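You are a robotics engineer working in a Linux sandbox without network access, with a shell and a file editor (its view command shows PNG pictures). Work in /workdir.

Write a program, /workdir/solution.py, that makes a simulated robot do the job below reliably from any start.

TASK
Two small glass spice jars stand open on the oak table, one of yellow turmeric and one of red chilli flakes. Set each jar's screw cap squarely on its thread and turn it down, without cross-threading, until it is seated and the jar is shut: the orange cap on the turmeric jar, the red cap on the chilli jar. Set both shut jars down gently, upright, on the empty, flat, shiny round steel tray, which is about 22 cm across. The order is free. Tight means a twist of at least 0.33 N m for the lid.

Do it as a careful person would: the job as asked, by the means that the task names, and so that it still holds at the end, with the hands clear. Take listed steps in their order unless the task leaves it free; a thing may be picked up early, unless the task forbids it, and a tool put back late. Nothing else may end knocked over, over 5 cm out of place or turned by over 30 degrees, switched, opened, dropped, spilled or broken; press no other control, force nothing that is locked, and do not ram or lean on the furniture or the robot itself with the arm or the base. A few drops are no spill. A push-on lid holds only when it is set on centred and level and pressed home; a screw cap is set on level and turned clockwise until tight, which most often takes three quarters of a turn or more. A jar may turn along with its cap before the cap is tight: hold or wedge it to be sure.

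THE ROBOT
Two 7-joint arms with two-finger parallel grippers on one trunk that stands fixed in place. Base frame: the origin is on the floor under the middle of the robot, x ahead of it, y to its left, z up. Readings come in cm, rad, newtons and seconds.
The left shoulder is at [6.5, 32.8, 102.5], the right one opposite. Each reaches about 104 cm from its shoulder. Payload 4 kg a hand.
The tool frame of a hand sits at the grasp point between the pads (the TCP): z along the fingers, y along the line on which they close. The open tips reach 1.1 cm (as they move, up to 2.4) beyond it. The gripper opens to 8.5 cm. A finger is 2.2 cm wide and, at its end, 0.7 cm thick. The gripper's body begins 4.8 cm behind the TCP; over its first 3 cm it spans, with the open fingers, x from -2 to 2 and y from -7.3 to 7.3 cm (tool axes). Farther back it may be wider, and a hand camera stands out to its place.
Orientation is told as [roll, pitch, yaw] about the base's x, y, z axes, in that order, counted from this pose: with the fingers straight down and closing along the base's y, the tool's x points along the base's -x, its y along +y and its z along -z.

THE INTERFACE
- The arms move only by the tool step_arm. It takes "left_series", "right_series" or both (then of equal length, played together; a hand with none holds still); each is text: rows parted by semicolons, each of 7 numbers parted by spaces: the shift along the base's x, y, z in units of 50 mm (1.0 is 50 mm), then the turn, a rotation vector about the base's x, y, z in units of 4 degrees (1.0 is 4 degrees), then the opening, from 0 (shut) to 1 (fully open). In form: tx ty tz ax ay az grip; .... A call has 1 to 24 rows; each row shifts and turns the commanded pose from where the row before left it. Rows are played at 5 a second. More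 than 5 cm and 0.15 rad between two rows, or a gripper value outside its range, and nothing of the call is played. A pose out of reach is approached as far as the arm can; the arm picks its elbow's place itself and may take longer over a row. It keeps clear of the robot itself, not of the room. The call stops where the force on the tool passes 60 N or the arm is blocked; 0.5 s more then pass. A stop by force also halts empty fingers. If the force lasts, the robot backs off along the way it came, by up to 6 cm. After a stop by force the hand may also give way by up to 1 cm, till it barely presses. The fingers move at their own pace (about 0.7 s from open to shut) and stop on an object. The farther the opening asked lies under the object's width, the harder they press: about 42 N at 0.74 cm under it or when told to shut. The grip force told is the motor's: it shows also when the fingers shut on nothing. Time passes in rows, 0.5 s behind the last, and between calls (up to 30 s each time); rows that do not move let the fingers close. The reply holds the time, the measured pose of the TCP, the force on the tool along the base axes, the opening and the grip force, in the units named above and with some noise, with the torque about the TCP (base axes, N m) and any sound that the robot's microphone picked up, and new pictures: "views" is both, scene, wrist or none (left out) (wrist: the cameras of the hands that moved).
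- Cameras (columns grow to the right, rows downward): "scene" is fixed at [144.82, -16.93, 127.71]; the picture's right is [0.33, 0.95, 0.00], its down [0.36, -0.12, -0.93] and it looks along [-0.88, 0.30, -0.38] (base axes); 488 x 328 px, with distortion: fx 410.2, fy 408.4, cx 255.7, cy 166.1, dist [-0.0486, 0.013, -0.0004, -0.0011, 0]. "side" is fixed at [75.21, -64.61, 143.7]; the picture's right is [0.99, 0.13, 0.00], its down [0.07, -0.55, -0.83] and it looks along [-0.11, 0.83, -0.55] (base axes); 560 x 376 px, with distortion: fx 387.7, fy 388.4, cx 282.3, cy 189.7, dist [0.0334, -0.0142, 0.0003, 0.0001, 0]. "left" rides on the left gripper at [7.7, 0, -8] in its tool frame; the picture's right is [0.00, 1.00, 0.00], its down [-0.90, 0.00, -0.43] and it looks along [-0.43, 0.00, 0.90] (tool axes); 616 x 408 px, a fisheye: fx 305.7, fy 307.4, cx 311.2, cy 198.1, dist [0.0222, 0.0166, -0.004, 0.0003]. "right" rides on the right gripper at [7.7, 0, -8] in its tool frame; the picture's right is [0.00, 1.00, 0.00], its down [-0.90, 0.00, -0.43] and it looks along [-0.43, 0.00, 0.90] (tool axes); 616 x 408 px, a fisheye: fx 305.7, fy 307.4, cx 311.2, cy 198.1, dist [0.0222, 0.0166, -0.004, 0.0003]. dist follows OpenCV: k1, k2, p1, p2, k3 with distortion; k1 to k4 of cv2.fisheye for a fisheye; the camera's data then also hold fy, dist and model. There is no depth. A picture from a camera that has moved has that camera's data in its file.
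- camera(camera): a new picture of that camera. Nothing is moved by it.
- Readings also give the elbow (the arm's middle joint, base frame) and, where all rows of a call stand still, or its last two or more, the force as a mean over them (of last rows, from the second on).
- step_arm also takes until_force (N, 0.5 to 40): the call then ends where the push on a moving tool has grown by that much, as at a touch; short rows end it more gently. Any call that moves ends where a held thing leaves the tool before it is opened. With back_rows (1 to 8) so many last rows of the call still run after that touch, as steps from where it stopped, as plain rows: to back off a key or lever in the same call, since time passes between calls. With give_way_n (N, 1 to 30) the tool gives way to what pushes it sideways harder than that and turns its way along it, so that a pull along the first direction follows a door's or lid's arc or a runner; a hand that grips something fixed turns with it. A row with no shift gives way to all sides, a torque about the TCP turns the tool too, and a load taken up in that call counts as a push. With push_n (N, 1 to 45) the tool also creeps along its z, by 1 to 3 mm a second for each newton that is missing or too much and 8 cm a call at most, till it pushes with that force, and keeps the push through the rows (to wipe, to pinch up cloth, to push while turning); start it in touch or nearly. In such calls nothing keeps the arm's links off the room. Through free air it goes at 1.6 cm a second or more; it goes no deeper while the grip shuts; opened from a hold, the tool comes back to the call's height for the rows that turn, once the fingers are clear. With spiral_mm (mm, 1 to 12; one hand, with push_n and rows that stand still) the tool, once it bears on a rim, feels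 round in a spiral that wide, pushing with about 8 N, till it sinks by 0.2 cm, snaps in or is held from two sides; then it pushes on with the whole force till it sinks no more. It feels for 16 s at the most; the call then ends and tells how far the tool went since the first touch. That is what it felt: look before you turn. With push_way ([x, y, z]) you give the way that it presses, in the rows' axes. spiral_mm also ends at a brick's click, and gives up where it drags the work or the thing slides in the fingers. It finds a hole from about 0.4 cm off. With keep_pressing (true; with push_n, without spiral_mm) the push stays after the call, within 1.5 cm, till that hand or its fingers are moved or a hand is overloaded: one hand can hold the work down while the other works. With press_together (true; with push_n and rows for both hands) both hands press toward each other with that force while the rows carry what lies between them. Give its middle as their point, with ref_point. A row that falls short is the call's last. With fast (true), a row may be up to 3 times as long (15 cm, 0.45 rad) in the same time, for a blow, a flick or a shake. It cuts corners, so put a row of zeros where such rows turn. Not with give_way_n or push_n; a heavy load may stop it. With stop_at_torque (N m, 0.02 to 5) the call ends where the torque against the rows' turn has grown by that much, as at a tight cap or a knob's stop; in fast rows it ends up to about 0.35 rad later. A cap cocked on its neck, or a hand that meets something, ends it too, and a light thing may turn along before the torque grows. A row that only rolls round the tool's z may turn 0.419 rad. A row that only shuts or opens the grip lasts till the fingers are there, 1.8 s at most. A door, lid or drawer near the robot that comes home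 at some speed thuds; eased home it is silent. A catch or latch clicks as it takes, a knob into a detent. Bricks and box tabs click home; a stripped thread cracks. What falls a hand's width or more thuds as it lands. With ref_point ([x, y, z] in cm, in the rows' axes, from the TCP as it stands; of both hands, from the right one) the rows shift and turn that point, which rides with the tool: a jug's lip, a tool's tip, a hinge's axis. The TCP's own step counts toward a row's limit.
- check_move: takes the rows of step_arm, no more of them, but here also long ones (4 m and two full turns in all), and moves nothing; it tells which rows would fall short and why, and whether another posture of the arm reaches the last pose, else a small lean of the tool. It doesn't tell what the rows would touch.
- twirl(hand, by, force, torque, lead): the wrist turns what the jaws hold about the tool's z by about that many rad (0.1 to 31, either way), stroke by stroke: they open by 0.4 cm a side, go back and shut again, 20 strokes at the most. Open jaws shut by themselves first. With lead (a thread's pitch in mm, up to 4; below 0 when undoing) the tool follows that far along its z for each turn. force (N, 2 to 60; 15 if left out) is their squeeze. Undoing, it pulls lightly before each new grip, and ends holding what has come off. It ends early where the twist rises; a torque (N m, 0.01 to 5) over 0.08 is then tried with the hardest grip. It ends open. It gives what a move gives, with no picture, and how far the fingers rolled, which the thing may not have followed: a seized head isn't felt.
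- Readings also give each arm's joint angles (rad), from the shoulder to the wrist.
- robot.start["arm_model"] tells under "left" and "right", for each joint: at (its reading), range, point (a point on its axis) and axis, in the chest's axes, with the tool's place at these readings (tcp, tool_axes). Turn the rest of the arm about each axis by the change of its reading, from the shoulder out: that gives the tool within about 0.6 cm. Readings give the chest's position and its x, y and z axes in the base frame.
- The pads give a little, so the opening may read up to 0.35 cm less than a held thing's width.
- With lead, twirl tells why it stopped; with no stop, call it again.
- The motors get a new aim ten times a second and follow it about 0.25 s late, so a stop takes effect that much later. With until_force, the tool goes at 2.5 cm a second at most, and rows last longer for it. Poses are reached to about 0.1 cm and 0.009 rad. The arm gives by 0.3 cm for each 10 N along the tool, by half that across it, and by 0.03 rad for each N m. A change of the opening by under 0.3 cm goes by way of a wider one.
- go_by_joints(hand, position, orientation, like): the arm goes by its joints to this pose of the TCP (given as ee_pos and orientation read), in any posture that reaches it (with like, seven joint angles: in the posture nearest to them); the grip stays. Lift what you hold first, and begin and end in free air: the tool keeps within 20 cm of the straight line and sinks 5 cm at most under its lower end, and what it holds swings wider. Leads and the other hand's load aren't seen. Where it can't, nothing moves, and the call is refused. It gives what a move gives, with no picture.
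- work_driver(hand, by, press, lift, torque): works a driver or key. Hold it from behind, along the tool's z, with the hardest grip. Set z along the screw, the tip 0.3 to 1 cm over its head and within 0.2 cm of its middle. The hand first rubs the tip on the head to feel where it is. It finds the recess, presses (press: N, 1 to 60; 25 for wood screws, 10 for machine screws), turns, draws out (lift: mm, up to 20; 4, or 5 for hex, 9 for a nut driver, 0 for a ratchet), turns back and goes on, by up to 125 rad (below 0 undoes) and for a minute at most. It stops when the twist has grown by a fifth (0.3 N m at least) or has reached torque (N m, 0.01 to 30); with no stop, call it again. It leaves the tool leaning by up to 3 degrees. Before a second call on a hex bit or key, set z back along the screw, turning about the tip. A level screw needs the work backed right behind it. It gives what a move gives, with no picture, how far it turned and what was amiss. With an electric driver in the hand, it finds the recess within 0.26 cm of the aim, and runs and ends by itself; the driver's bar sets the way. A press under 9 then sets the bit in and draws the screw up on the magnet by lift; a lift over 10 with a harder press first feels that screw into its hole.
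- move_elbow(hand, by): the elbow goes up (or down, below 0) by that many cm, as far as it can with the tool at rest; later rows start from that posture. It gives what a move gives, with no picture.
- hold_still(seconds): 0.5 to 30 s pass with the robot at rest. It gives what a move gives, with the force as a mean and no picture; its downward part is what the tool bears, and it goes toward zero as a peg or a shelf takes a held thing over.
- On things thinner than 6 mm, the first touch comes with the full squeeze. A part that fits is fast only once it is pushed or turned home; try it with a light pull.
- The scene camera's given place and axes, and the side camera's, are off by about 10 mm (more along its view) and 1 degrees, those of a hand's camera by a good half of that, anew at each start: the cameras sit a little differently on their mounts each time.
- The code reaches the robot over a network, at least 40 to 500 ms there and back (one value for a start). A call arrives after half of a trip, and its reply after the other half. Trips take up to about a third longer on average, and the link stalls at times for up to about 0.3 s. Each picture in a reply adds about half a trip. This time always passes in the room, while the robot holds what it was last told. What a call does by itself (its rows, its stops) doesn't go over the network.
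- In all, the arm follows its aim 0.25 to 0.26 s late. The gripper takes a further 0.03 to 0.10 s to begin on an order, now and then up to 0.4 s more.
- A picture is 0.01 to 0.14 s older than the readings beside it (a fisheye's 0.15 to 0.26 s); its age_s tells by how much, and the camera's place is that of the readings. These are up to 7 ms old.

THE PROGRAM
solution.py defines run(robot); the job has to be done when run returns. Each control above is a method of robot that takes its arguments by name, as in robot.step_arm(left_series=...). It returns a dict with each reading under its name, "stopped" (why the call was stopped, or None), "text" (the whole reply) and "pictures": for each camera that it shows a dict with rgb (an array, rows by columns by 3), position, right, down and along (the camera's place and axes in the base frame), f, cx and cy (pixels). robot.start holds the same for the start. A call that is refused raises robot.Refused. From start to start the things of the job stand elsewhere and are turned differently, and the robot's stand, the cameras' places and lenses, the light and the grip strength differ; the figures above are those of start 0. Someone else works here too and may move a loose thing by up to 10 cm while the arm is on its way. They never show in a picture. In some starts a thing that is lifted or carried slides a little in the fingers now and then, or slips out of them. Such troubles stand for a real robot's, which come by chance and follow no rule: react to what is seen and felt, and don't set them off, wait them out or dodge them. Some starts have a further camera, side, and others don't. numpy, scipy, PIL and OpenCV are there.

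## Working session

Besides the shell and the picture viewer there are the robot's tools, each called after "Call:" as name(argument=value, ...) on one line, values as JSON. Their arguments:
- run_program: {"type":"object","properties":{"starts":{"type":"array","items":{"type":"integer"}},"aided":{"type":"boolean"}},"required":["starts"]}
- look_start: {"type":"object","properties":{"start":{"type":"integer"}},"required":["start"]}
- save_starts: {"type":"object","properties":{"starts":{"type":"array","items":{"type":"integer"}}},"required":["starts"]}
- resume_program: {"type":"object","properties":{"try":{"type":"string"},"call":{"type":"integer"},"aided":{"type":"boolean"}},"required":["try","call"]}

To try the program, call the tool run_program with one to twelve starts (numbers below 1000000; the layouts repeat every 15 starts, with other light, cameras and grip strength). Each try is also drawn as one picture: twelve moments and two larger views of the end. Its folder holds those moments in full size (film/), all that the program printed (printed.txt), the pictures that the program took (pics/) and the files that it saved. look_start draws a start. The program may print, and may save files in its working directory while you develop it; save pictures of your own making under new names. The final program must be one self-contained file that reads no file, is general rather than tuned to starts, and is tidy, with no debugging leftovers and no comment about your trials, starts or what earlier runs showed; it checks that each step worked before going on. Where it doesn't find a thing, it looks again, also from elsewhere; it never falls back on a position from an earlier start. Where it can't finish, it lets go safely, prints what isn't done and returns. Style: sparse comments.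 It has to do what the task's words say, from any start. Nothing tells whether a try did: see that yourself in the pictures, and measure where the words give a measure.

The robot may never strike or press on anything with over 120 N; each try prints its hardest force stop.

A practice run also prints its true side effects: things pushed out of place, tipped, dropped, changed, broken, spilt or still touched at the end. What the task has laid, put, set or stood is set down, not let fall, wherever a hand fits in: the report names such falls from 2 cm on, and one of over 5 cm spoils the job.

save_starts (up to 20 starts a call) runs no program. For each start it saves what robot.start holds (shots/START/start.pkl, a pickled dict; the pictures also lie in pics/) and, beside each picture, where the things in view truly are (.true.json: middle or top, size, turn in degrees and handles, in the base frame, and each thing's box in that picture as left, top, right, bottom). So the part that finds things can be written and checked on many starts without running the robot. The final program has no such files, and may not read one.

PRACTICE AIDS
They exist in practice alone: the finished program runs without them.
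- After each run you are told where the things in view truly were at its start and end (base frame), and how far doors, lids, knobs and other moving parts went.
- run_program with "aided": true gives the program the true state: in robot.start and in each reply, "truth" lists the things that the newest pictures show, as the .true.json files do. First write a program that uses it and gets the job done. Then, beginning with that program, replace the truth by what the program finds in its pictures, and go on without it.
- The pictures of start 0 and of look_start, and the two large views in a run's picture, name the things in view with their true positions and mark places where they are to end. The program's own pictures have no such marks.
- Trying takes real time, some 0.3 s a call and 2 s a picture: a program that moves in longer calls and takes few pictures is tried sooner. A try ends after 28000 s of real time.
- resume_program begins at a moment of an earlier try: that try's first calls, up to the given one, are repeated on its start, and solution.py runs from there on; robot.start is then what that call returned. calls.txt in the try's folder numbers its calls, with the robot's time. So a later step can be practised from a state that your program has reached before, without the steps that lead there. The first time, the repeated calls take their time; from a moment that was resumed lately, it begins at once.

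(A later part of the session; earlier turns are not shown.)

View /workdir/dev/z.png

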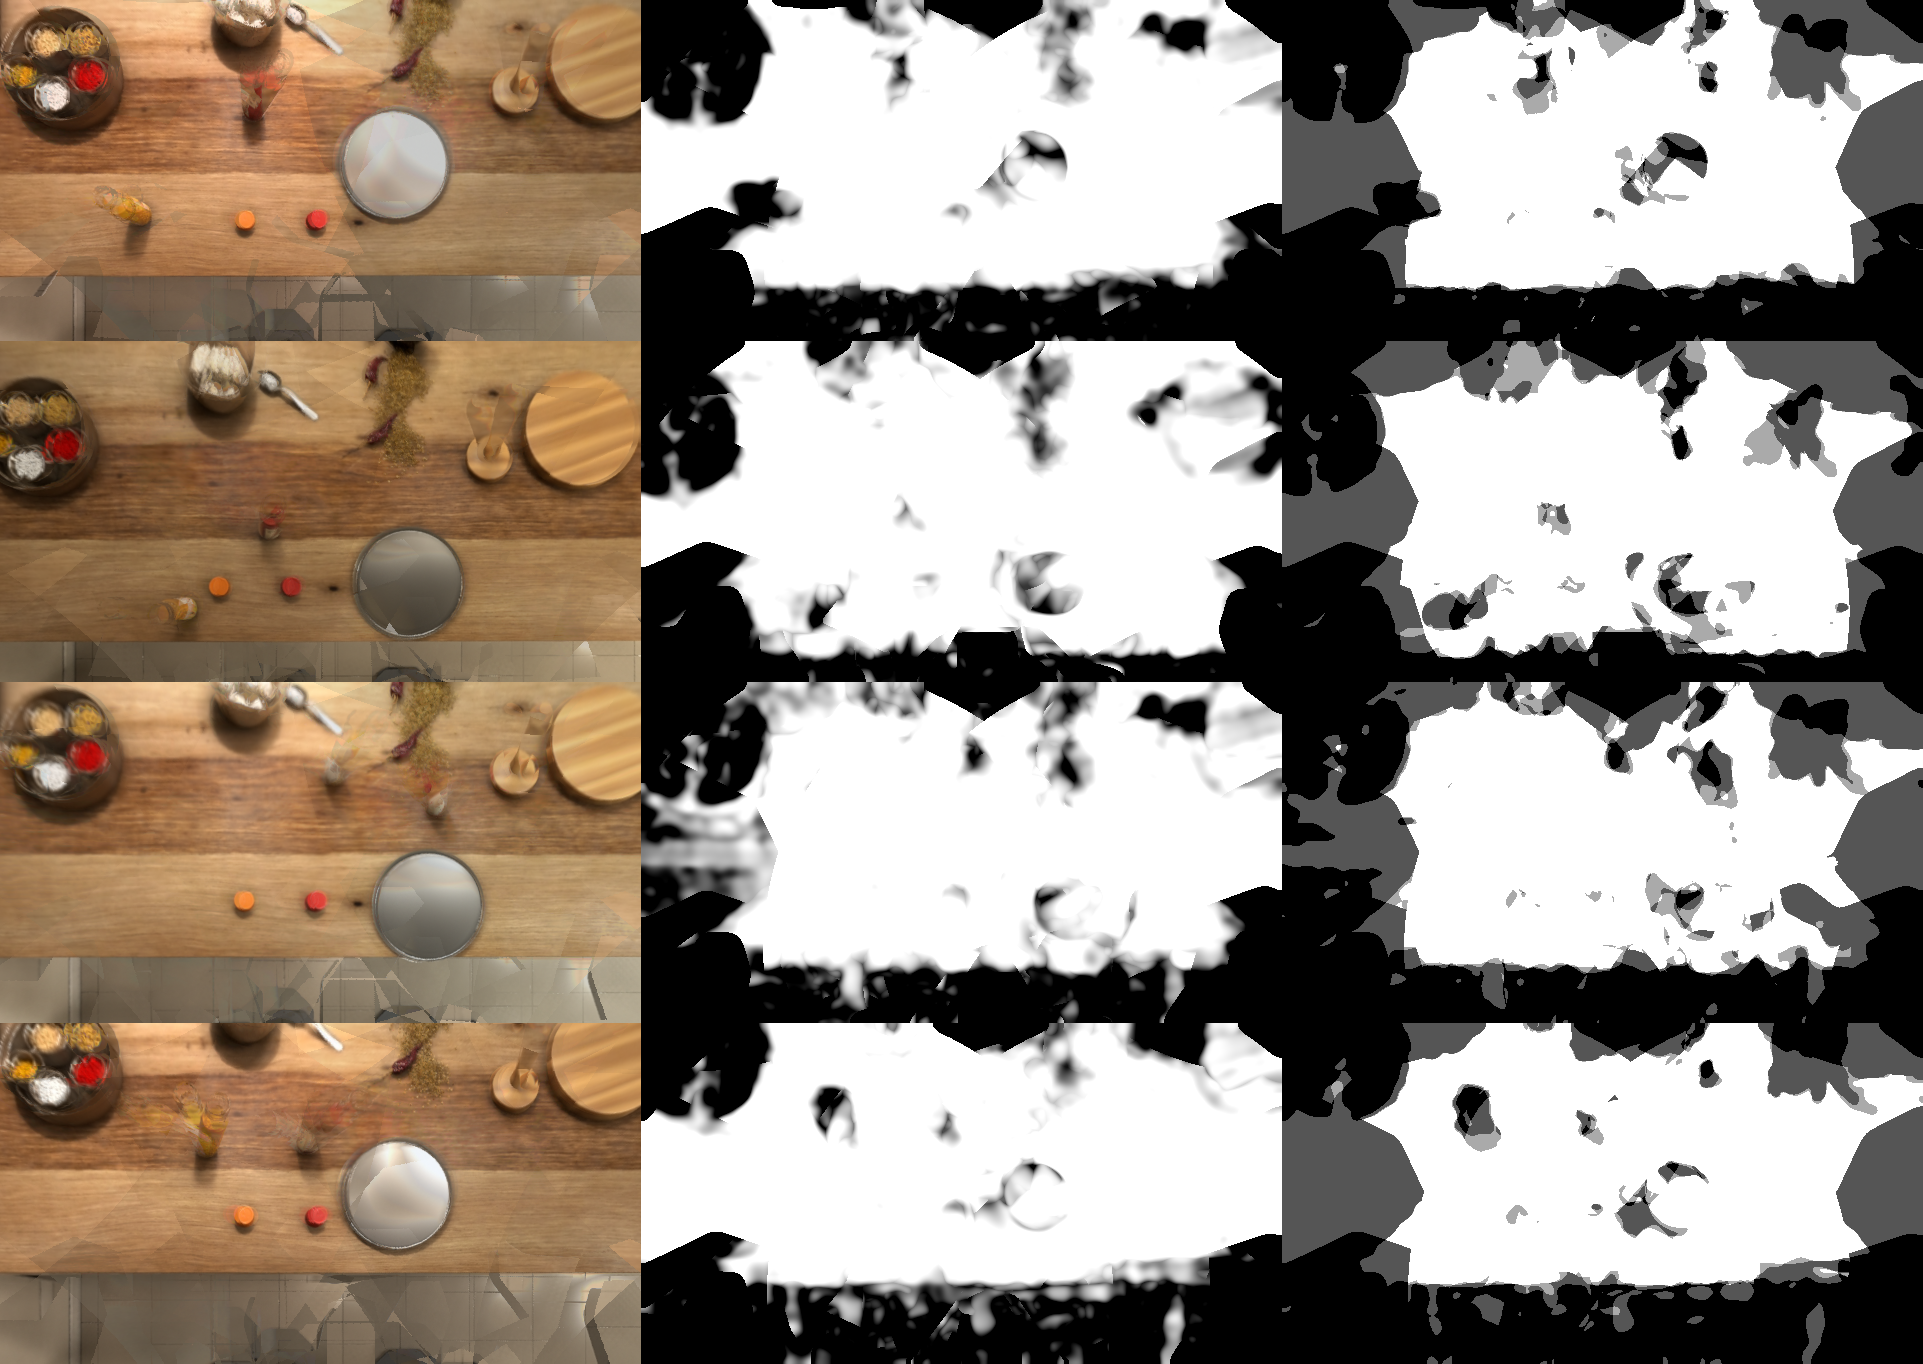

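```bash
cd /workdir && ls . src dev runs | head -120 && cat src/00_head.py src/10_view.py
```

```text
.:
dev
pics
runs
shots
solution.py
src
start0

dev:
all_scene.png
all_side.png
cal011.pkl
cam.py
e1.py
e2.py
e3.py
e4.py
e5.py
e6.py
e7.py
e8.py
e9.py
h3.py
h5.py
h6.py
kin.py
kin0.py
lib0.py
load.py
sheet.py
t1.py
t2.py
t3.py
z.png

runs:
002_start0
003_start0
004_start0
005_start4
006_start4
007_start4
008_start4
009_start4
010_start4
011_start0
011_start1
011_start10
011_start11
011_start13
011_start14
011_start2
011_start3
011_start5
011_start6
011_start7
011_start8

src:
00_head.py
10_view.py
"""Screw the caps on two spice jars and stand the jars on the steel tray.

One hand holds a jar from the side while the other brings its cap from above.
Lengths are in cm and angles in degrees, unless a name says otherwise.
"""
import itertools

import cv2
import numpy as np
from scipy.optimize import least_squares, minimize
from scipy.spatial.transform import Rotation

JAR_R, JAR_H, SHUT_H = 2.15, 10.0, 10.4
CAP_R, CAP_H = 1.95, 1.8
TRAY_R, TRAY_H = 10.9, 1.2
UP = np.array([0.0, 0.0, 1.0])
norm = np.linalg.norm


def turn(rotvec):
    return Rotation.from_rotvec(rotvec).as_matrix()


# ---------------------------------------------------------------- pictures

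def fisheye(points, lens):
    """Pixels of points that are given in the camera's own axes."""
    fx, fy, cx, cy, k = lens
    x, y, z = np.moveaxis(points, -1, 0)
    r = np.hypot(x, y)
    t = np.arctan2(r, z)
    t2 = t * t
    s = t * (1 + t2 * (k[0] + t2 * (k[1] + t2 * (k[2] + t2 * k[3])))) / np.maximum(r, 1e-9)
    s = np.where(t < 1.35, s, 1e3)
    return np.stack([cx + fx * x * s, cy + fy * y * s], -1)


def sample(image, uv):
    flat = uv.reshape(-1, 2).astype(np.float32)
    rows = -(-len(flat) // 1024)
    padded = np.zeros((rows * 1024, 2), np.float32)
    padded[:len(flat)] = flat
    out = cv2.remap(image, padded.reshape(rows, 1024, 2), None, cv2.INTER_LINEAR)
    return out.reshape(rows * 1024, -1)[:len(flat)].reshape(uv.shape[:-1] + image.shape[2:])


def plane(centre, half, step, z):
    xs = centre[0] + np.arange(-half[0], half[0] + step / 2, step)
    ys = centre[1] + np.arange(-half[1], half[1] + step / 2, step)
    x, y = np.meshgrid(xs, ys, indexing="ij")
    return np.stack([x, y, np.full_like(x, z)], -1)


class View:
    """A hand camera's picture; `mount` is the shift and turn by which the camera sits askew."""

    def __init__(self, hand, picture, tcp, axes, width, mount):
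        self.hand, self.rgb = hand, np.ascontiguousarray(picture["rgb"])
        self.tcp, self.tool = tcp, axes
        self.lens = (picture["f"], picture["fy"], picture["cx"], picture["cy"], picture["dist"])
        self.told_place = np.array(picture["position"], float)
        told = np.column_stack([picture[k] for k in ("right", "down", "along")])
        self.told_axes = Rotation.from_matrix(told).as_matrix()
        self.remount(mount)
        self.clear = self.beside_fingers(width)

    def remount(self, mount):
        self.place = self.told_place + self.told_axes @ mount[:3]
        self.axes = self.told_axes @ turn(mount[3:])

    def project(self, points):
        return fisheye((points - self.place) @ self.axes, self.lens)

    def rays(self, uv):
        """Directions, in the camera's own axes, in which these pixels look."""
        fx, fy, cx, cy, k = self.lens
        a = (np.asarray(uv, float) - [cx, cy]) / [fx, fy]
        r = np.maximum(norm(a, axis=-1), 1e-9)
        t = r.copy()
        for _ in range(12):
            t2 = t * t
            t = r / (1 + t2 * (k[0] + t2 * (k[1] + t2 * (k[2] + t2 * k[3]))))
        return np.concatenate([a * (np.sin(t) / r)[..., None], np.cos(t)[..., None]], -1)

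    def on_plane(self, rays, z):
        d = rays @ self.axes.T
        return self.place + d * ((z - self.place[2]) / np.minimum(d[..., 2], -1e-3))[..., None]

    def outline(self, points):
        return cv2.convexHull(np.clip(self.project(points), -3000, 3000).astype(np.int32))

    def beside_fingers(self, width):
        mask = np.zeros(self.rgb.shape[:2], np.uint8)
        w, tip = width / 2, tip_reach(width)
        parts = [(1.25, (w - 0.05, w + 1.35), (tip - 4.0, tip + 0.1)),
                 (2.1, (w - 0.3, w + 3.4), (tip - 6.2, tip - 3.7)),
                 (2.1, (0.0, 7.5), (-7.0, -4.6))]
        for (x, ys, zs), side in itertools.product(parts, (-1, 1)):
            corners = np.array(list(itertools.product((-x, 0, x), side * np.array(ys), zs)))
            cv2.fillConvexPoly(mask, self.outline(self.tcp + corners @ self.tool.T), 1)
        clear = 1.0 - mask.astype(np.float32)
        clear[:2] = clear[-2:] = clear[:, :2] = clear[:, -2:] = 0
        return clear

    def grain(self, points):
        """The picture laid on a grid of points, with only its fine texture left; and where it is valid."""
        uv = self.project(points)
        grey = np.log(sample(self.rgb.astype(np.float32).mean(2), uv) + 8)
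        valid = (sample(self.clear, uv) > 0.99) & (norm(points - self.place, axis=-1) < 75)
        fine = cv2.GaussianBlur(grey, (0, 0), 1.0) - cv2.GaussianBlur(grey, (0, 0), 5)
        return fine / np.sqrt(cv2.GaussianBlur(fine * fine, (0, 0), 8) + 1e-5), valid


def tip_reach(width):
    return float(np.interp(width, [0, 3.9, 6.0, 8.5], [2.4, 2.25, 1.95, 1.1]))


# ---------------------------------------------------------------- camera mounts and table height

def match_grain(views, z, step, patch, search):
    """Pairs of rays, from two views each, that meet the same spot of the table's grain."""
    centre = np.mean([v.place for v in views], 0) + [16, 0, 0]
    grid = plane(centre, (32, 62), step, z)
    flat = [v.grain(grid) for v in views]
    r, s = round(patch / step), round(search / step)
    inside = [cv2.erode(ok.astype(np.uint8), np.ones((2 * r + 9,) * 2), borderValue=0) for _, ok in flat]
    found = []
    for a, b in itertools.combinations(range(len(views)), 2):
        spots, pitch = [], round(3.0 / step)
        for i, j in np.argwhere((inside[a] & inside[b])[::pitch, ::pitch]) * pitch:
            if min(i, j) < r + s or i + r + s >= grid.shape[0] or j + r + s >= grid.shape[1]:
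                continue
            fit = cv2.matchTemplate(flat[b][0][i - r - s:i + r + s + 1, j - r - s:j + r + s + 1],
                                    flat[a][0][i - r:i + r + 1, j - r:j + r + 1], cv2.TM_CCOEFF_NORMED)
            _, best, _, (v, u) = cv2.minMaxLoc(fit)
            if best < 0.6 or not (0 < u < 2 * s and 0 < v < 2 * s):
                continue
            near = fit[u - 1:u + 2, v - 1:v + 2].astype(float)
            slope = np.array([near[2, 1] - near[0, 1], near[1, 2] - near[1, 0]]) / 2
            skew = (near[0, 2] + near[2, 0] - near[0, 0] - near[2, 2]) / 4
            bend = np.array([[2 * best - near[2, 1] - near[0, 1], skew],
                             [skew, 2 * best - near[1, 2] - near[1, 0]]])
            if np.linalg.eigvalsh(bend)[0] < 0.004:
                continue
            shift = (np.array([u - s, v - s]) + np.linalg.solve(bend, slope)) * step
            weight = np.linalg.cholesky(bend / np.trace(bend))
            spots.append((grid[i, j], grid[i, j] + [*shift, 0], weight))
        if len(spots) > 5:
            pa, pb, weights = map(np.array, zip(*spots))
            va, vb = views[a], views[b]
            found.append((va, (pa - va.place) @ va.axes, vb, (pb - vb.place) @ vb.axes, weights))
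    return found


def calibrate(views):
    """Both mounts and the table's height that make all views agree on the grain, or None."""
    def misfit(x, pairs, spread):
        for v in views:
            v.remount(x[:6] if v.hand == "left" else x[6:12])
        gaps = [np.einsum("ni,nij->nj", (va.on_plane(ra, x[12]) - vb.on_plane(rb, x[12]))[:, :2], w).ravel()
                for va, ra, vb, rb, w in pairs]
        return np.concatenate(gaps + [spread * x[:12] / np.tile([1.5] * 3 + [0.03] * 3, 2)])

    def agreement(z):
        grid = plane(np.mean([v.place for v in views], 0) + [16, 0, 0], (25, 50), 0.6, z)
        flat = [v.grain(grid) for v in views]
        return np.mean(np.concatenate([(a * b)[va & vb] for (a, va), (b, vb) in itertools.combinations(flat, 2)]))

    top = min(v.tcp[2] for v in views)
    x = np.append(np.zeros(12), max(np.arange(top - 42, top - 11, 1.5), key=agreement))
    for step, patch, search, spreads in ((0.2, 3.6, 3.6, (0.5, 0.15)), (0.125, 2.2, 0.8, (0.06,)),
                                         (0.125, 2.2, 0.4, (0.025,))):
        pairs = match_grain(views, x[12], step, patch, search)
        if sum(len(p[1]) for p in pairs) < 150:
            return None
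        for spread in spreads:
            x = least_squares(misfit, x, args=(pairs, spread), loss="cauchy", f_scale=spread,
                              x_scale="jac", max_nfev=40).x
        gaps = np.abs(misfit(x, pairs, 0)[:-12])
    calibrate.info = (len(gaps) // 2, np.median(gaps))  # DEV
    if np.median(gaps) > 0.06:
        return None
    return {"left": x[:6], "right": x[6:12]}, x[12]
```

```bash
cd /workdir && cat dev/lib0.py dev/kin0.py dev/h3.py dev/e9.py dev/load.py dev/t3.py dev/sheet.py
```

```text
import pickle
import numpy as np
import cv2
from scipy.spatial.transform import Rotation as Rot
np.set_printoptions(precision=3, suppress=True, linewidth=200)
R0 = np.diag([-1.0, 1.0, -1.0])

def frame(heading, tilt):
    h, t = np.radians(heading), np.radians(tilt)
    z = np.array([np.sin(t) * np.cos(h), np.sin(t) * np.sin(h), -np.cos(t)])
    x = np.array([np.cos(t) * np.cos(h), np.cos(t) * np.sin(h), np.sin(t)])
    return np.column_stack([x, np.cross(z, x), z])

def rpy(R):
    return Rot.from_matrix(R @ R0.T).as_euler('xyz')

class Bot:
    def __init__(s, robot):
        s.r = robot; s.last = dict(robot.start); s.grip = {'left': 1.0, 'right': 1.0}; s.shots = []
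        s.truth = {}
        s.note(robot.start)
    def note(s, rep):
        s.last.update(rep)
        return rep
    def pose(s, h):
        return np.array(s.last[h + '_ee_pos']), Rot.from_euler('xyz', s.last[h + '_orientation']).as_matrix() @ R0
    def rows(s, d, w, n, g):
        return ';'.join([' '.join('%.5f' % v for v in [*(np.array(d) / n / 5), *(np.degrees(w) / n / 4), g])] * n)
    def step(s, h, d=(0,0,0), w=(0,0,0), g=None, n=None, v=3.0, a=0.12, **kw):
        if g is not None: s.grip[h] = g
        if n is None: n = int(max(1, np.ceil(np.linalg.norm(d) / v), np.ceil(np.linalg.norm(w) / a)))
        k = int(np.ceil(n / 24))
        for i in range(k):
            rep = s.note(s.r.step_arm(**{h + '_series': s.rows(np.array(d) / k, np.array(w) / k, int(np.ceil(n / k)), s.grip[h])}, **kw))
            if rep['stopped']:
                print('STOP', h, rep['stopped']); break
        return rep
    def move(s, h, p, R=None, **kw):
        p0, Ra = s.pose(h)
        w = np.zeros(3) if R is None else Rot.from_matrix(R @ Ra.T).as_rotvec()
        return s.step(h, np.array(p) - p0, w, **kw)
    def show(s, h, tag=''):
        L = s.last
        print(tag, h, 't', L['time'], 'p', L[h + '_ee_pos'], 'o', L[h + '_orientation'], 'q', L[h + '_joint angles'], 'F', L[h + '_force'], 'T', L[h + '_wrist_torque'], 'w', L[h + '_width'], L[h + '_finger_force'])
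    def shot(s, cam, tag=''):
        rep = s.r.camera(camera=cam)
        pic = rep['pictures'][cam]
        s.shots.append(dict(tag=tag, cam=cam, pic=pic, truth=rep.get('truth'), pose=s.pose(cam) if cam in s.grip else None))
        return rep
    def save(s):
        pickle.dump(s.shots, open('shots.pkl', 'wb'))
import numpy as np, pickle
from scipy.spatial.transform import Rotation as Rot
np.set_printoptions(precision=3, suppress=True, linewidth=200)
def frame(heading, tilt):
    h, t = np.radians(heading), np.radians(tilt)
    z = np.array([np.sin(t) * np.cos(h), np.sin(t) * np.sin(h), -np.cos(t)])
    x = np.array([np.cos(t) * np.cos(h), np.cos(t) * np.sin(h), np.sin(t)])
    return np.column_stack([x, np.cross(z, x), z])
def rod(a,t):
    K=np.array([[0,-a[2],a[1]],[a[2],0,-a[0]],[-a[1],a[0],0]])
    return np.eye(3)+np.sin(t)*K+(1-np.cos(t))*K@K
class Kin:
    def __init__(s,start,h):
        m=start['arm_model'][h]; c=np.array(start['chest position'])
        s.at=np.array(m['at']); s.rng=np.array(m['range']); s.pt=np.array(m['point'])+c; s.ax=np.array(m['axis']); s.ax/=np.linalg.norm(s.ax,axis=1)[:,None]
        s.tcp=np.array(m['tcp'])+c; s.R=np.array(m['tool_axes']).T
    def fk(s,q):
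        R=np.eye(3); t=np.zeros(3); P=[];A=[]
        for i in range(7):
            P.append(R@s.pt[i]+t); A.append(R@s.ax[i])
            Ri=rod(s.ax[i],q[i]-s.at[i]); t=t+R@(s.pt[i]-Ri@s.pt[i]); R=R@Ri
        return R@s.tcp+t,R@s.R,np.array(P),np.array(A)
    def ik(s,p,R,q,n=60):
        q=np.array(q,float)
        for i in range(n):
            p0,Ra,P,A=s.fk(q)
            e=np.r_[(p-p0)/30,Rot.from_matrix(R@Ra.T).as_rotvec()]
            if np.linalg.norm(e)<1e-3: return q,True
            J=np.vstack([np.cross(A,p0-P).T/30,A.T])
            dq=J.T@np.linalg.solve(J@J.T+1e-3*np.eye(6),e)
            q=np.clip(q+dq*min(1,0.4/np.abs(dq).max()),s.rng[:,0],s.rng[:,1])
        return q,False
def truth(b, name, near=None):
    rep = b.r.camera(camera='side')
    c = [t for t in rep['truth'] if t['name'] == name]
    print('   truth', [(t['name'], t['centre'], t['yaw'], t['tilt']) for t in rep['truth'] if 'jar' in t['name'] or t['name'] == 'lid'])
    if near is not None: c.sort(key=lambda t: np.linalg.norm(np.array(t['centre'][:2]) - near[:2]))
    return np.array(c[0]['centre']) if c else None

def joints(b, h, p, R):
    k = Kin(b.r.start, h)
    sh = k.pt[1]
    a = np.arctan2(p[1] - 31 * R[1, 2] - sh[1], p[0] - 31 * R[0, 2] - sh[0])
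    q0 = np.array([a * (1 if h == 'right' else -1), 0.5, 0, 1.5, 0, 1.2 if R[2, 2] < -0.7 else -0.7, 0])
    q, ok = k.ik(np.array(p, float), R, q0)
    print('ik', q, ok)
    rep = b.note(b.r.go_by_joints(hand=h, position=list(map(float, p)), orientation=list(rpy(R)), like=list(q)))
    b.show(h, 'joints')

def both(b, targets, views=True):
    d = {}
    for h, (p, R) in targets.items():
        p0, Ra = b.pose(h)
        d[h] = (np.array(p) - p0, Rot.from_matrix(R @ Ra.T).as_rotvec())
    n = int(max(max(np.linalg.norm(a) / 3.5, np.linalg.norm(w) / 0.13) for a, w in d.values())) + 1
    kw = {h + '_series': b.rows(a, w, n, 1.0) + ';0 0 0 0 0 0 1' * 2 for h, (a, w) in d.items()}
    rep = b.note(b.r.step_arm(**kw))
    if rep['stopped']: print('STOP', rep['stopped'])
    for h in d:
        b.show(h)
def run(robot):
    b = Bot(robot)
    for h, s in (('right', -1), ('left', 1)):
        try:
            joints(b, h, [55, 34 * s, 118], frame(0, 42))
        except robot.Refused as e:
            print('REFUSED', h, e)
    b.shot('left'); b.shot('right')
    for x, y, z, hd, t in ((58, 17, 115, -20, 42), (60, 22, 108, -65, 20), (63, 28, 108, 50, 15)):
        both(b, {h: ([x, y * s, z], frame(hd * s, t)) for h, s in (('left', 1), ('right', -1))})
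        b.shot('left'); b.shot('right')
    b.save()
import glob, pickle, time, os, sys
import numpy as np
np.set_printoptions(precision=3, suppress=True, linewidth=200)
for f in sorted(glob.glob('/workdir/src/[0-8]*.py')):
    exec(compile(open(f).read(), f, 'exec'))
def load_survey(d):
    S = pickle.load(open(d + '/shots.pkl', 'rb'))
    views = [View(s['cam'], s['pic'], *s['pose'], 8.5, np.zeros(6)) for s in S]
    T = {}
    for s in S:
        for t in s['truth']:
            T[(t['name'], tuple(t['centre']))] = 1
    truth = {}
    lids = sorted([c for n, c in T if n == 'lid'], key=lambda c: c[1])
    truth['red cap'], truth['orange cap'] = np.array(lids[0]), np.array(lids[-1])
    for n, c in T:
        if n in ('turmeric jar', 'chilli jar'): truth[n] = np.array(c)
        if n == 'masala box lid': truth['tray'] = np.array(c)
    return views, truth
exec(open('/workdir/dev/load.py').read())
cal=pickle.load(open('dev/cal011.pkl','rb'))
rows=[]
for s in (0,6,10,13):
    d=f'runs/011_start{s}'
    views, truth = load_survey(d)
    for v in views: v.remount(cal[d][0][v.hand])
    g=plane([78,5],(34,64),0.2,cal[d][1])
    flat=[v.grain(g) for v in views]
    best=np.zeros(g.shape[:2],np.float32); cnt=np.zeros_like(best)
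    B=lambda a: cv2.GaussianBlur(a,(0,0),5)
    for (a,va),(b,vb) in itertools.combinations(flat,2):
        m=(va&vb).astype(np.float32)
        n=B(a*b*m)/np.sqrt(B(a*a*m)*B(b*b*m)+1e-6)*(B(m)>0.9)
        best=np.maximum(best,n); cnt+=n>0.6
    acc=[]
    for v in views:
        uv=v.project(g); im=sample(v.rgb.astype(np.float32),uv); im[sample(v.clear,uv)<.99]=np.nan; acc.append(im)
    im=np.nan_to_num(np.nanmedian(acc,0))[:,:,::-1].astype(np.uint8)
    f=lambda a: cv2.cvtColor((np.clip(a,0,1)*255).astype(np.uint8),cv2.COLOR_GRAY2BGR)
    rows.append(np.hstack([x[::-1,::-1] for x in (im,f((best-0.4)/0.5),f(cnt/3))]))
cv2.imwrite('dev/z.png',np.vstack(rows))
import sys, glob, cv2, numpy as np
def sheet(files, out, cols=3, w=616, h=408):
    ims=[]
    for f in files:
        im=cv2.imread(f) if isinstance(f,str) else f
        im=cv2.resize(im,(w,h),interpolation=cv2.INTER_AREA if im.shape[1]>w else cv2.INTER_CUBIC).copy()
        if isinstance(f,str): cv2.putText(im,f.split('/')[-1][:-4],(5,18),0,0.55,(0,255,0),1)
        ims.append(im)
    while len(ims)%cols: ims.append(np.zeros_like(ims[0]))
    cv2.imwrite(out,np.vstack([np.hstack(ims[i:i+cols]) for i in range(0,len(ims),cols)]))
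if __name__=='__main__':
    cols=int(sys.argv[1]); sheet(sys.argv[2:],'/workdir/dev/z.png',cols)
```

View /workdir/start0/pics/000_side.png

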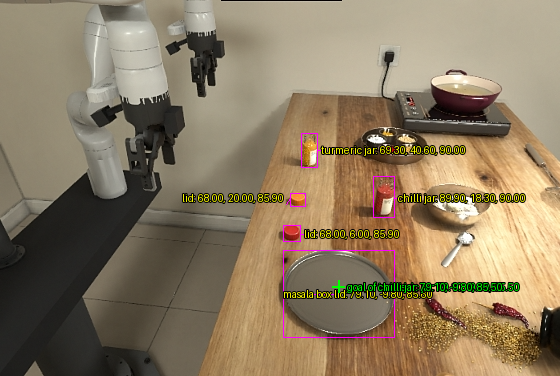

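```bash
cd /workdir && ls runs/011_start0 runs/011_start0/pics && python3 dev/sheet.py 2 runs/011_start10/pics/*left*.png runs/011_start10/pics/*right*.png; ls runs/011_start10/pics; cat shots/0/pics/*side*.true.json | head -60; python3 -c "
import pickle
s=pickle.load(open('shots/0/start.pkl','rb'))
print(s.keys()); print(s['arm_model']['left'])
"
```

```text
runs/011_start0:
calls.txt
film
film.png
pics
printed.txt
shots.pkl
solution.py

runs/011_start0/pics:
000_left.json
000_left.png
000_right.json
000_right.png
000_scene.json
000_scene.png
000_side.json
000_side.png
005_left.json
005_left.png
006_right.json
006_right.png
008_left.json
008_left.png
009_right.json
009_right.png
012_left.json
012_left.png
013_right.json
013_right.png
015_left.json
015_left.png
017_right.json
017_right.png
000_left.json
000_left.png
000_right.json
000_right.png
000_scene.json
000_scene.png
000_side.json
000_side.png
005_left.json
005_left.png
006_right.json
006_right.png
008_left.json
008_left.png
009_right.json
009_right.png
012_left.json
012_left.png
013_right.json
013_right.png
015_left.json
015_left.png
016_right.json
016_right.png
{"time_s": 0.0, "things": [{"name": "turmeric jar", "centre": [69.3, 40.6, 90.0], "size": [4.3, 4.3, 10.0], "yaw": 144.0, "tilt": 0, "foot_top_z": [85.0, 95.0], "box": [301, 133, 317, 167]}, {"name": "chilli jar", "centre": [89.9, 18.3, 90.0], "size": [4.3, 4.3, 10.0], "yaw": 117.0, "tilt": 0, "foot_top_z": [85.0, 95.0], "box": [373, 176, 394, 217]}, {"name": "masala box lid", "centre": [79.1, -9.8, 85.6], "size": [21.8, 21.8, 1.2], "yaw": 91.0, "tilt": 0, "foot_top_z": [85.0, 86.2], "box": [283, 250, 394, 337]}, {"name": "lid", "centre": [68.0, 6.0, 85.9], "size": [3.9, 3.9, 1.8], "yaw": -90.0, "tilt": 0, "foot_top_z": [85.0, 86.8], "box": [283, 225, 300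, 241]}, {"name": "lid", "centre": [68.0, 20.0, 85.9], "size": [3.9, 3.9, 1.8], "yaw": -90.0, "tilt": 0, "foot_top_z": [85.0, 86.8], "box": [290, 193, 305, 206]}]}dict_keys(['stopped', 'text', 'time', 'left_ee_pos', 'left_orientation', 'left_force', 'left_wrist_torque', 'left_width', 'left_finger_force', 'left_joint angles', 'left_elbow', 'right_ee_pos', 'right_orientation', 'right_force', 'right_wrist_torque', 'right_width', 'right_finger_force', 'right_joint angles', 'right_elbow', 'chest position', 'chest axes', 'pictures', 'arm_model'])
{'at': [1.88862, -0.48607, 1.42942, 1.63415, 0.48084, 1.58057, 2.66948], 'range': [[-3.05433, 3.05433], [-2.19911, 2.19911], [-3.05433, 3.05433], [0.03491, 2.53073], [-3.05433, 3.05433], [-2.04204, 2.04204], [-3.05433, 3.05433]], 'point': [[6.0, 33.0, -12.84], [6.51, 32.83, 0.0], [10.19, 41.97, 18.6], [13.0, 50.8, 37.5], [31.3, 40.82, 38.0], [40.72, 35.98, 38.1], [40.72, 35.97, 21.35]], 'axis': [[0.0, 0.0, -1.0], [0.9499, -0.3125, 0.0], [0.146, 0.4437, 0.8842], [0.4073, 0.7875, -0.4625], [0.8905, -0.4549, 0.0097], [0.4549, 0.8906, 0.0001], [0.0, 0.0, -1.0]], 'slides': [False, False, False, False, False, False, False], 'tcp': [40.72, 35.97, 7.15], 'tool_axes': [[-1.0, 0.0001, 0.0], [0.0001, 1.0, 0.0], [0.0, 0.0, -1.0]]}
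```

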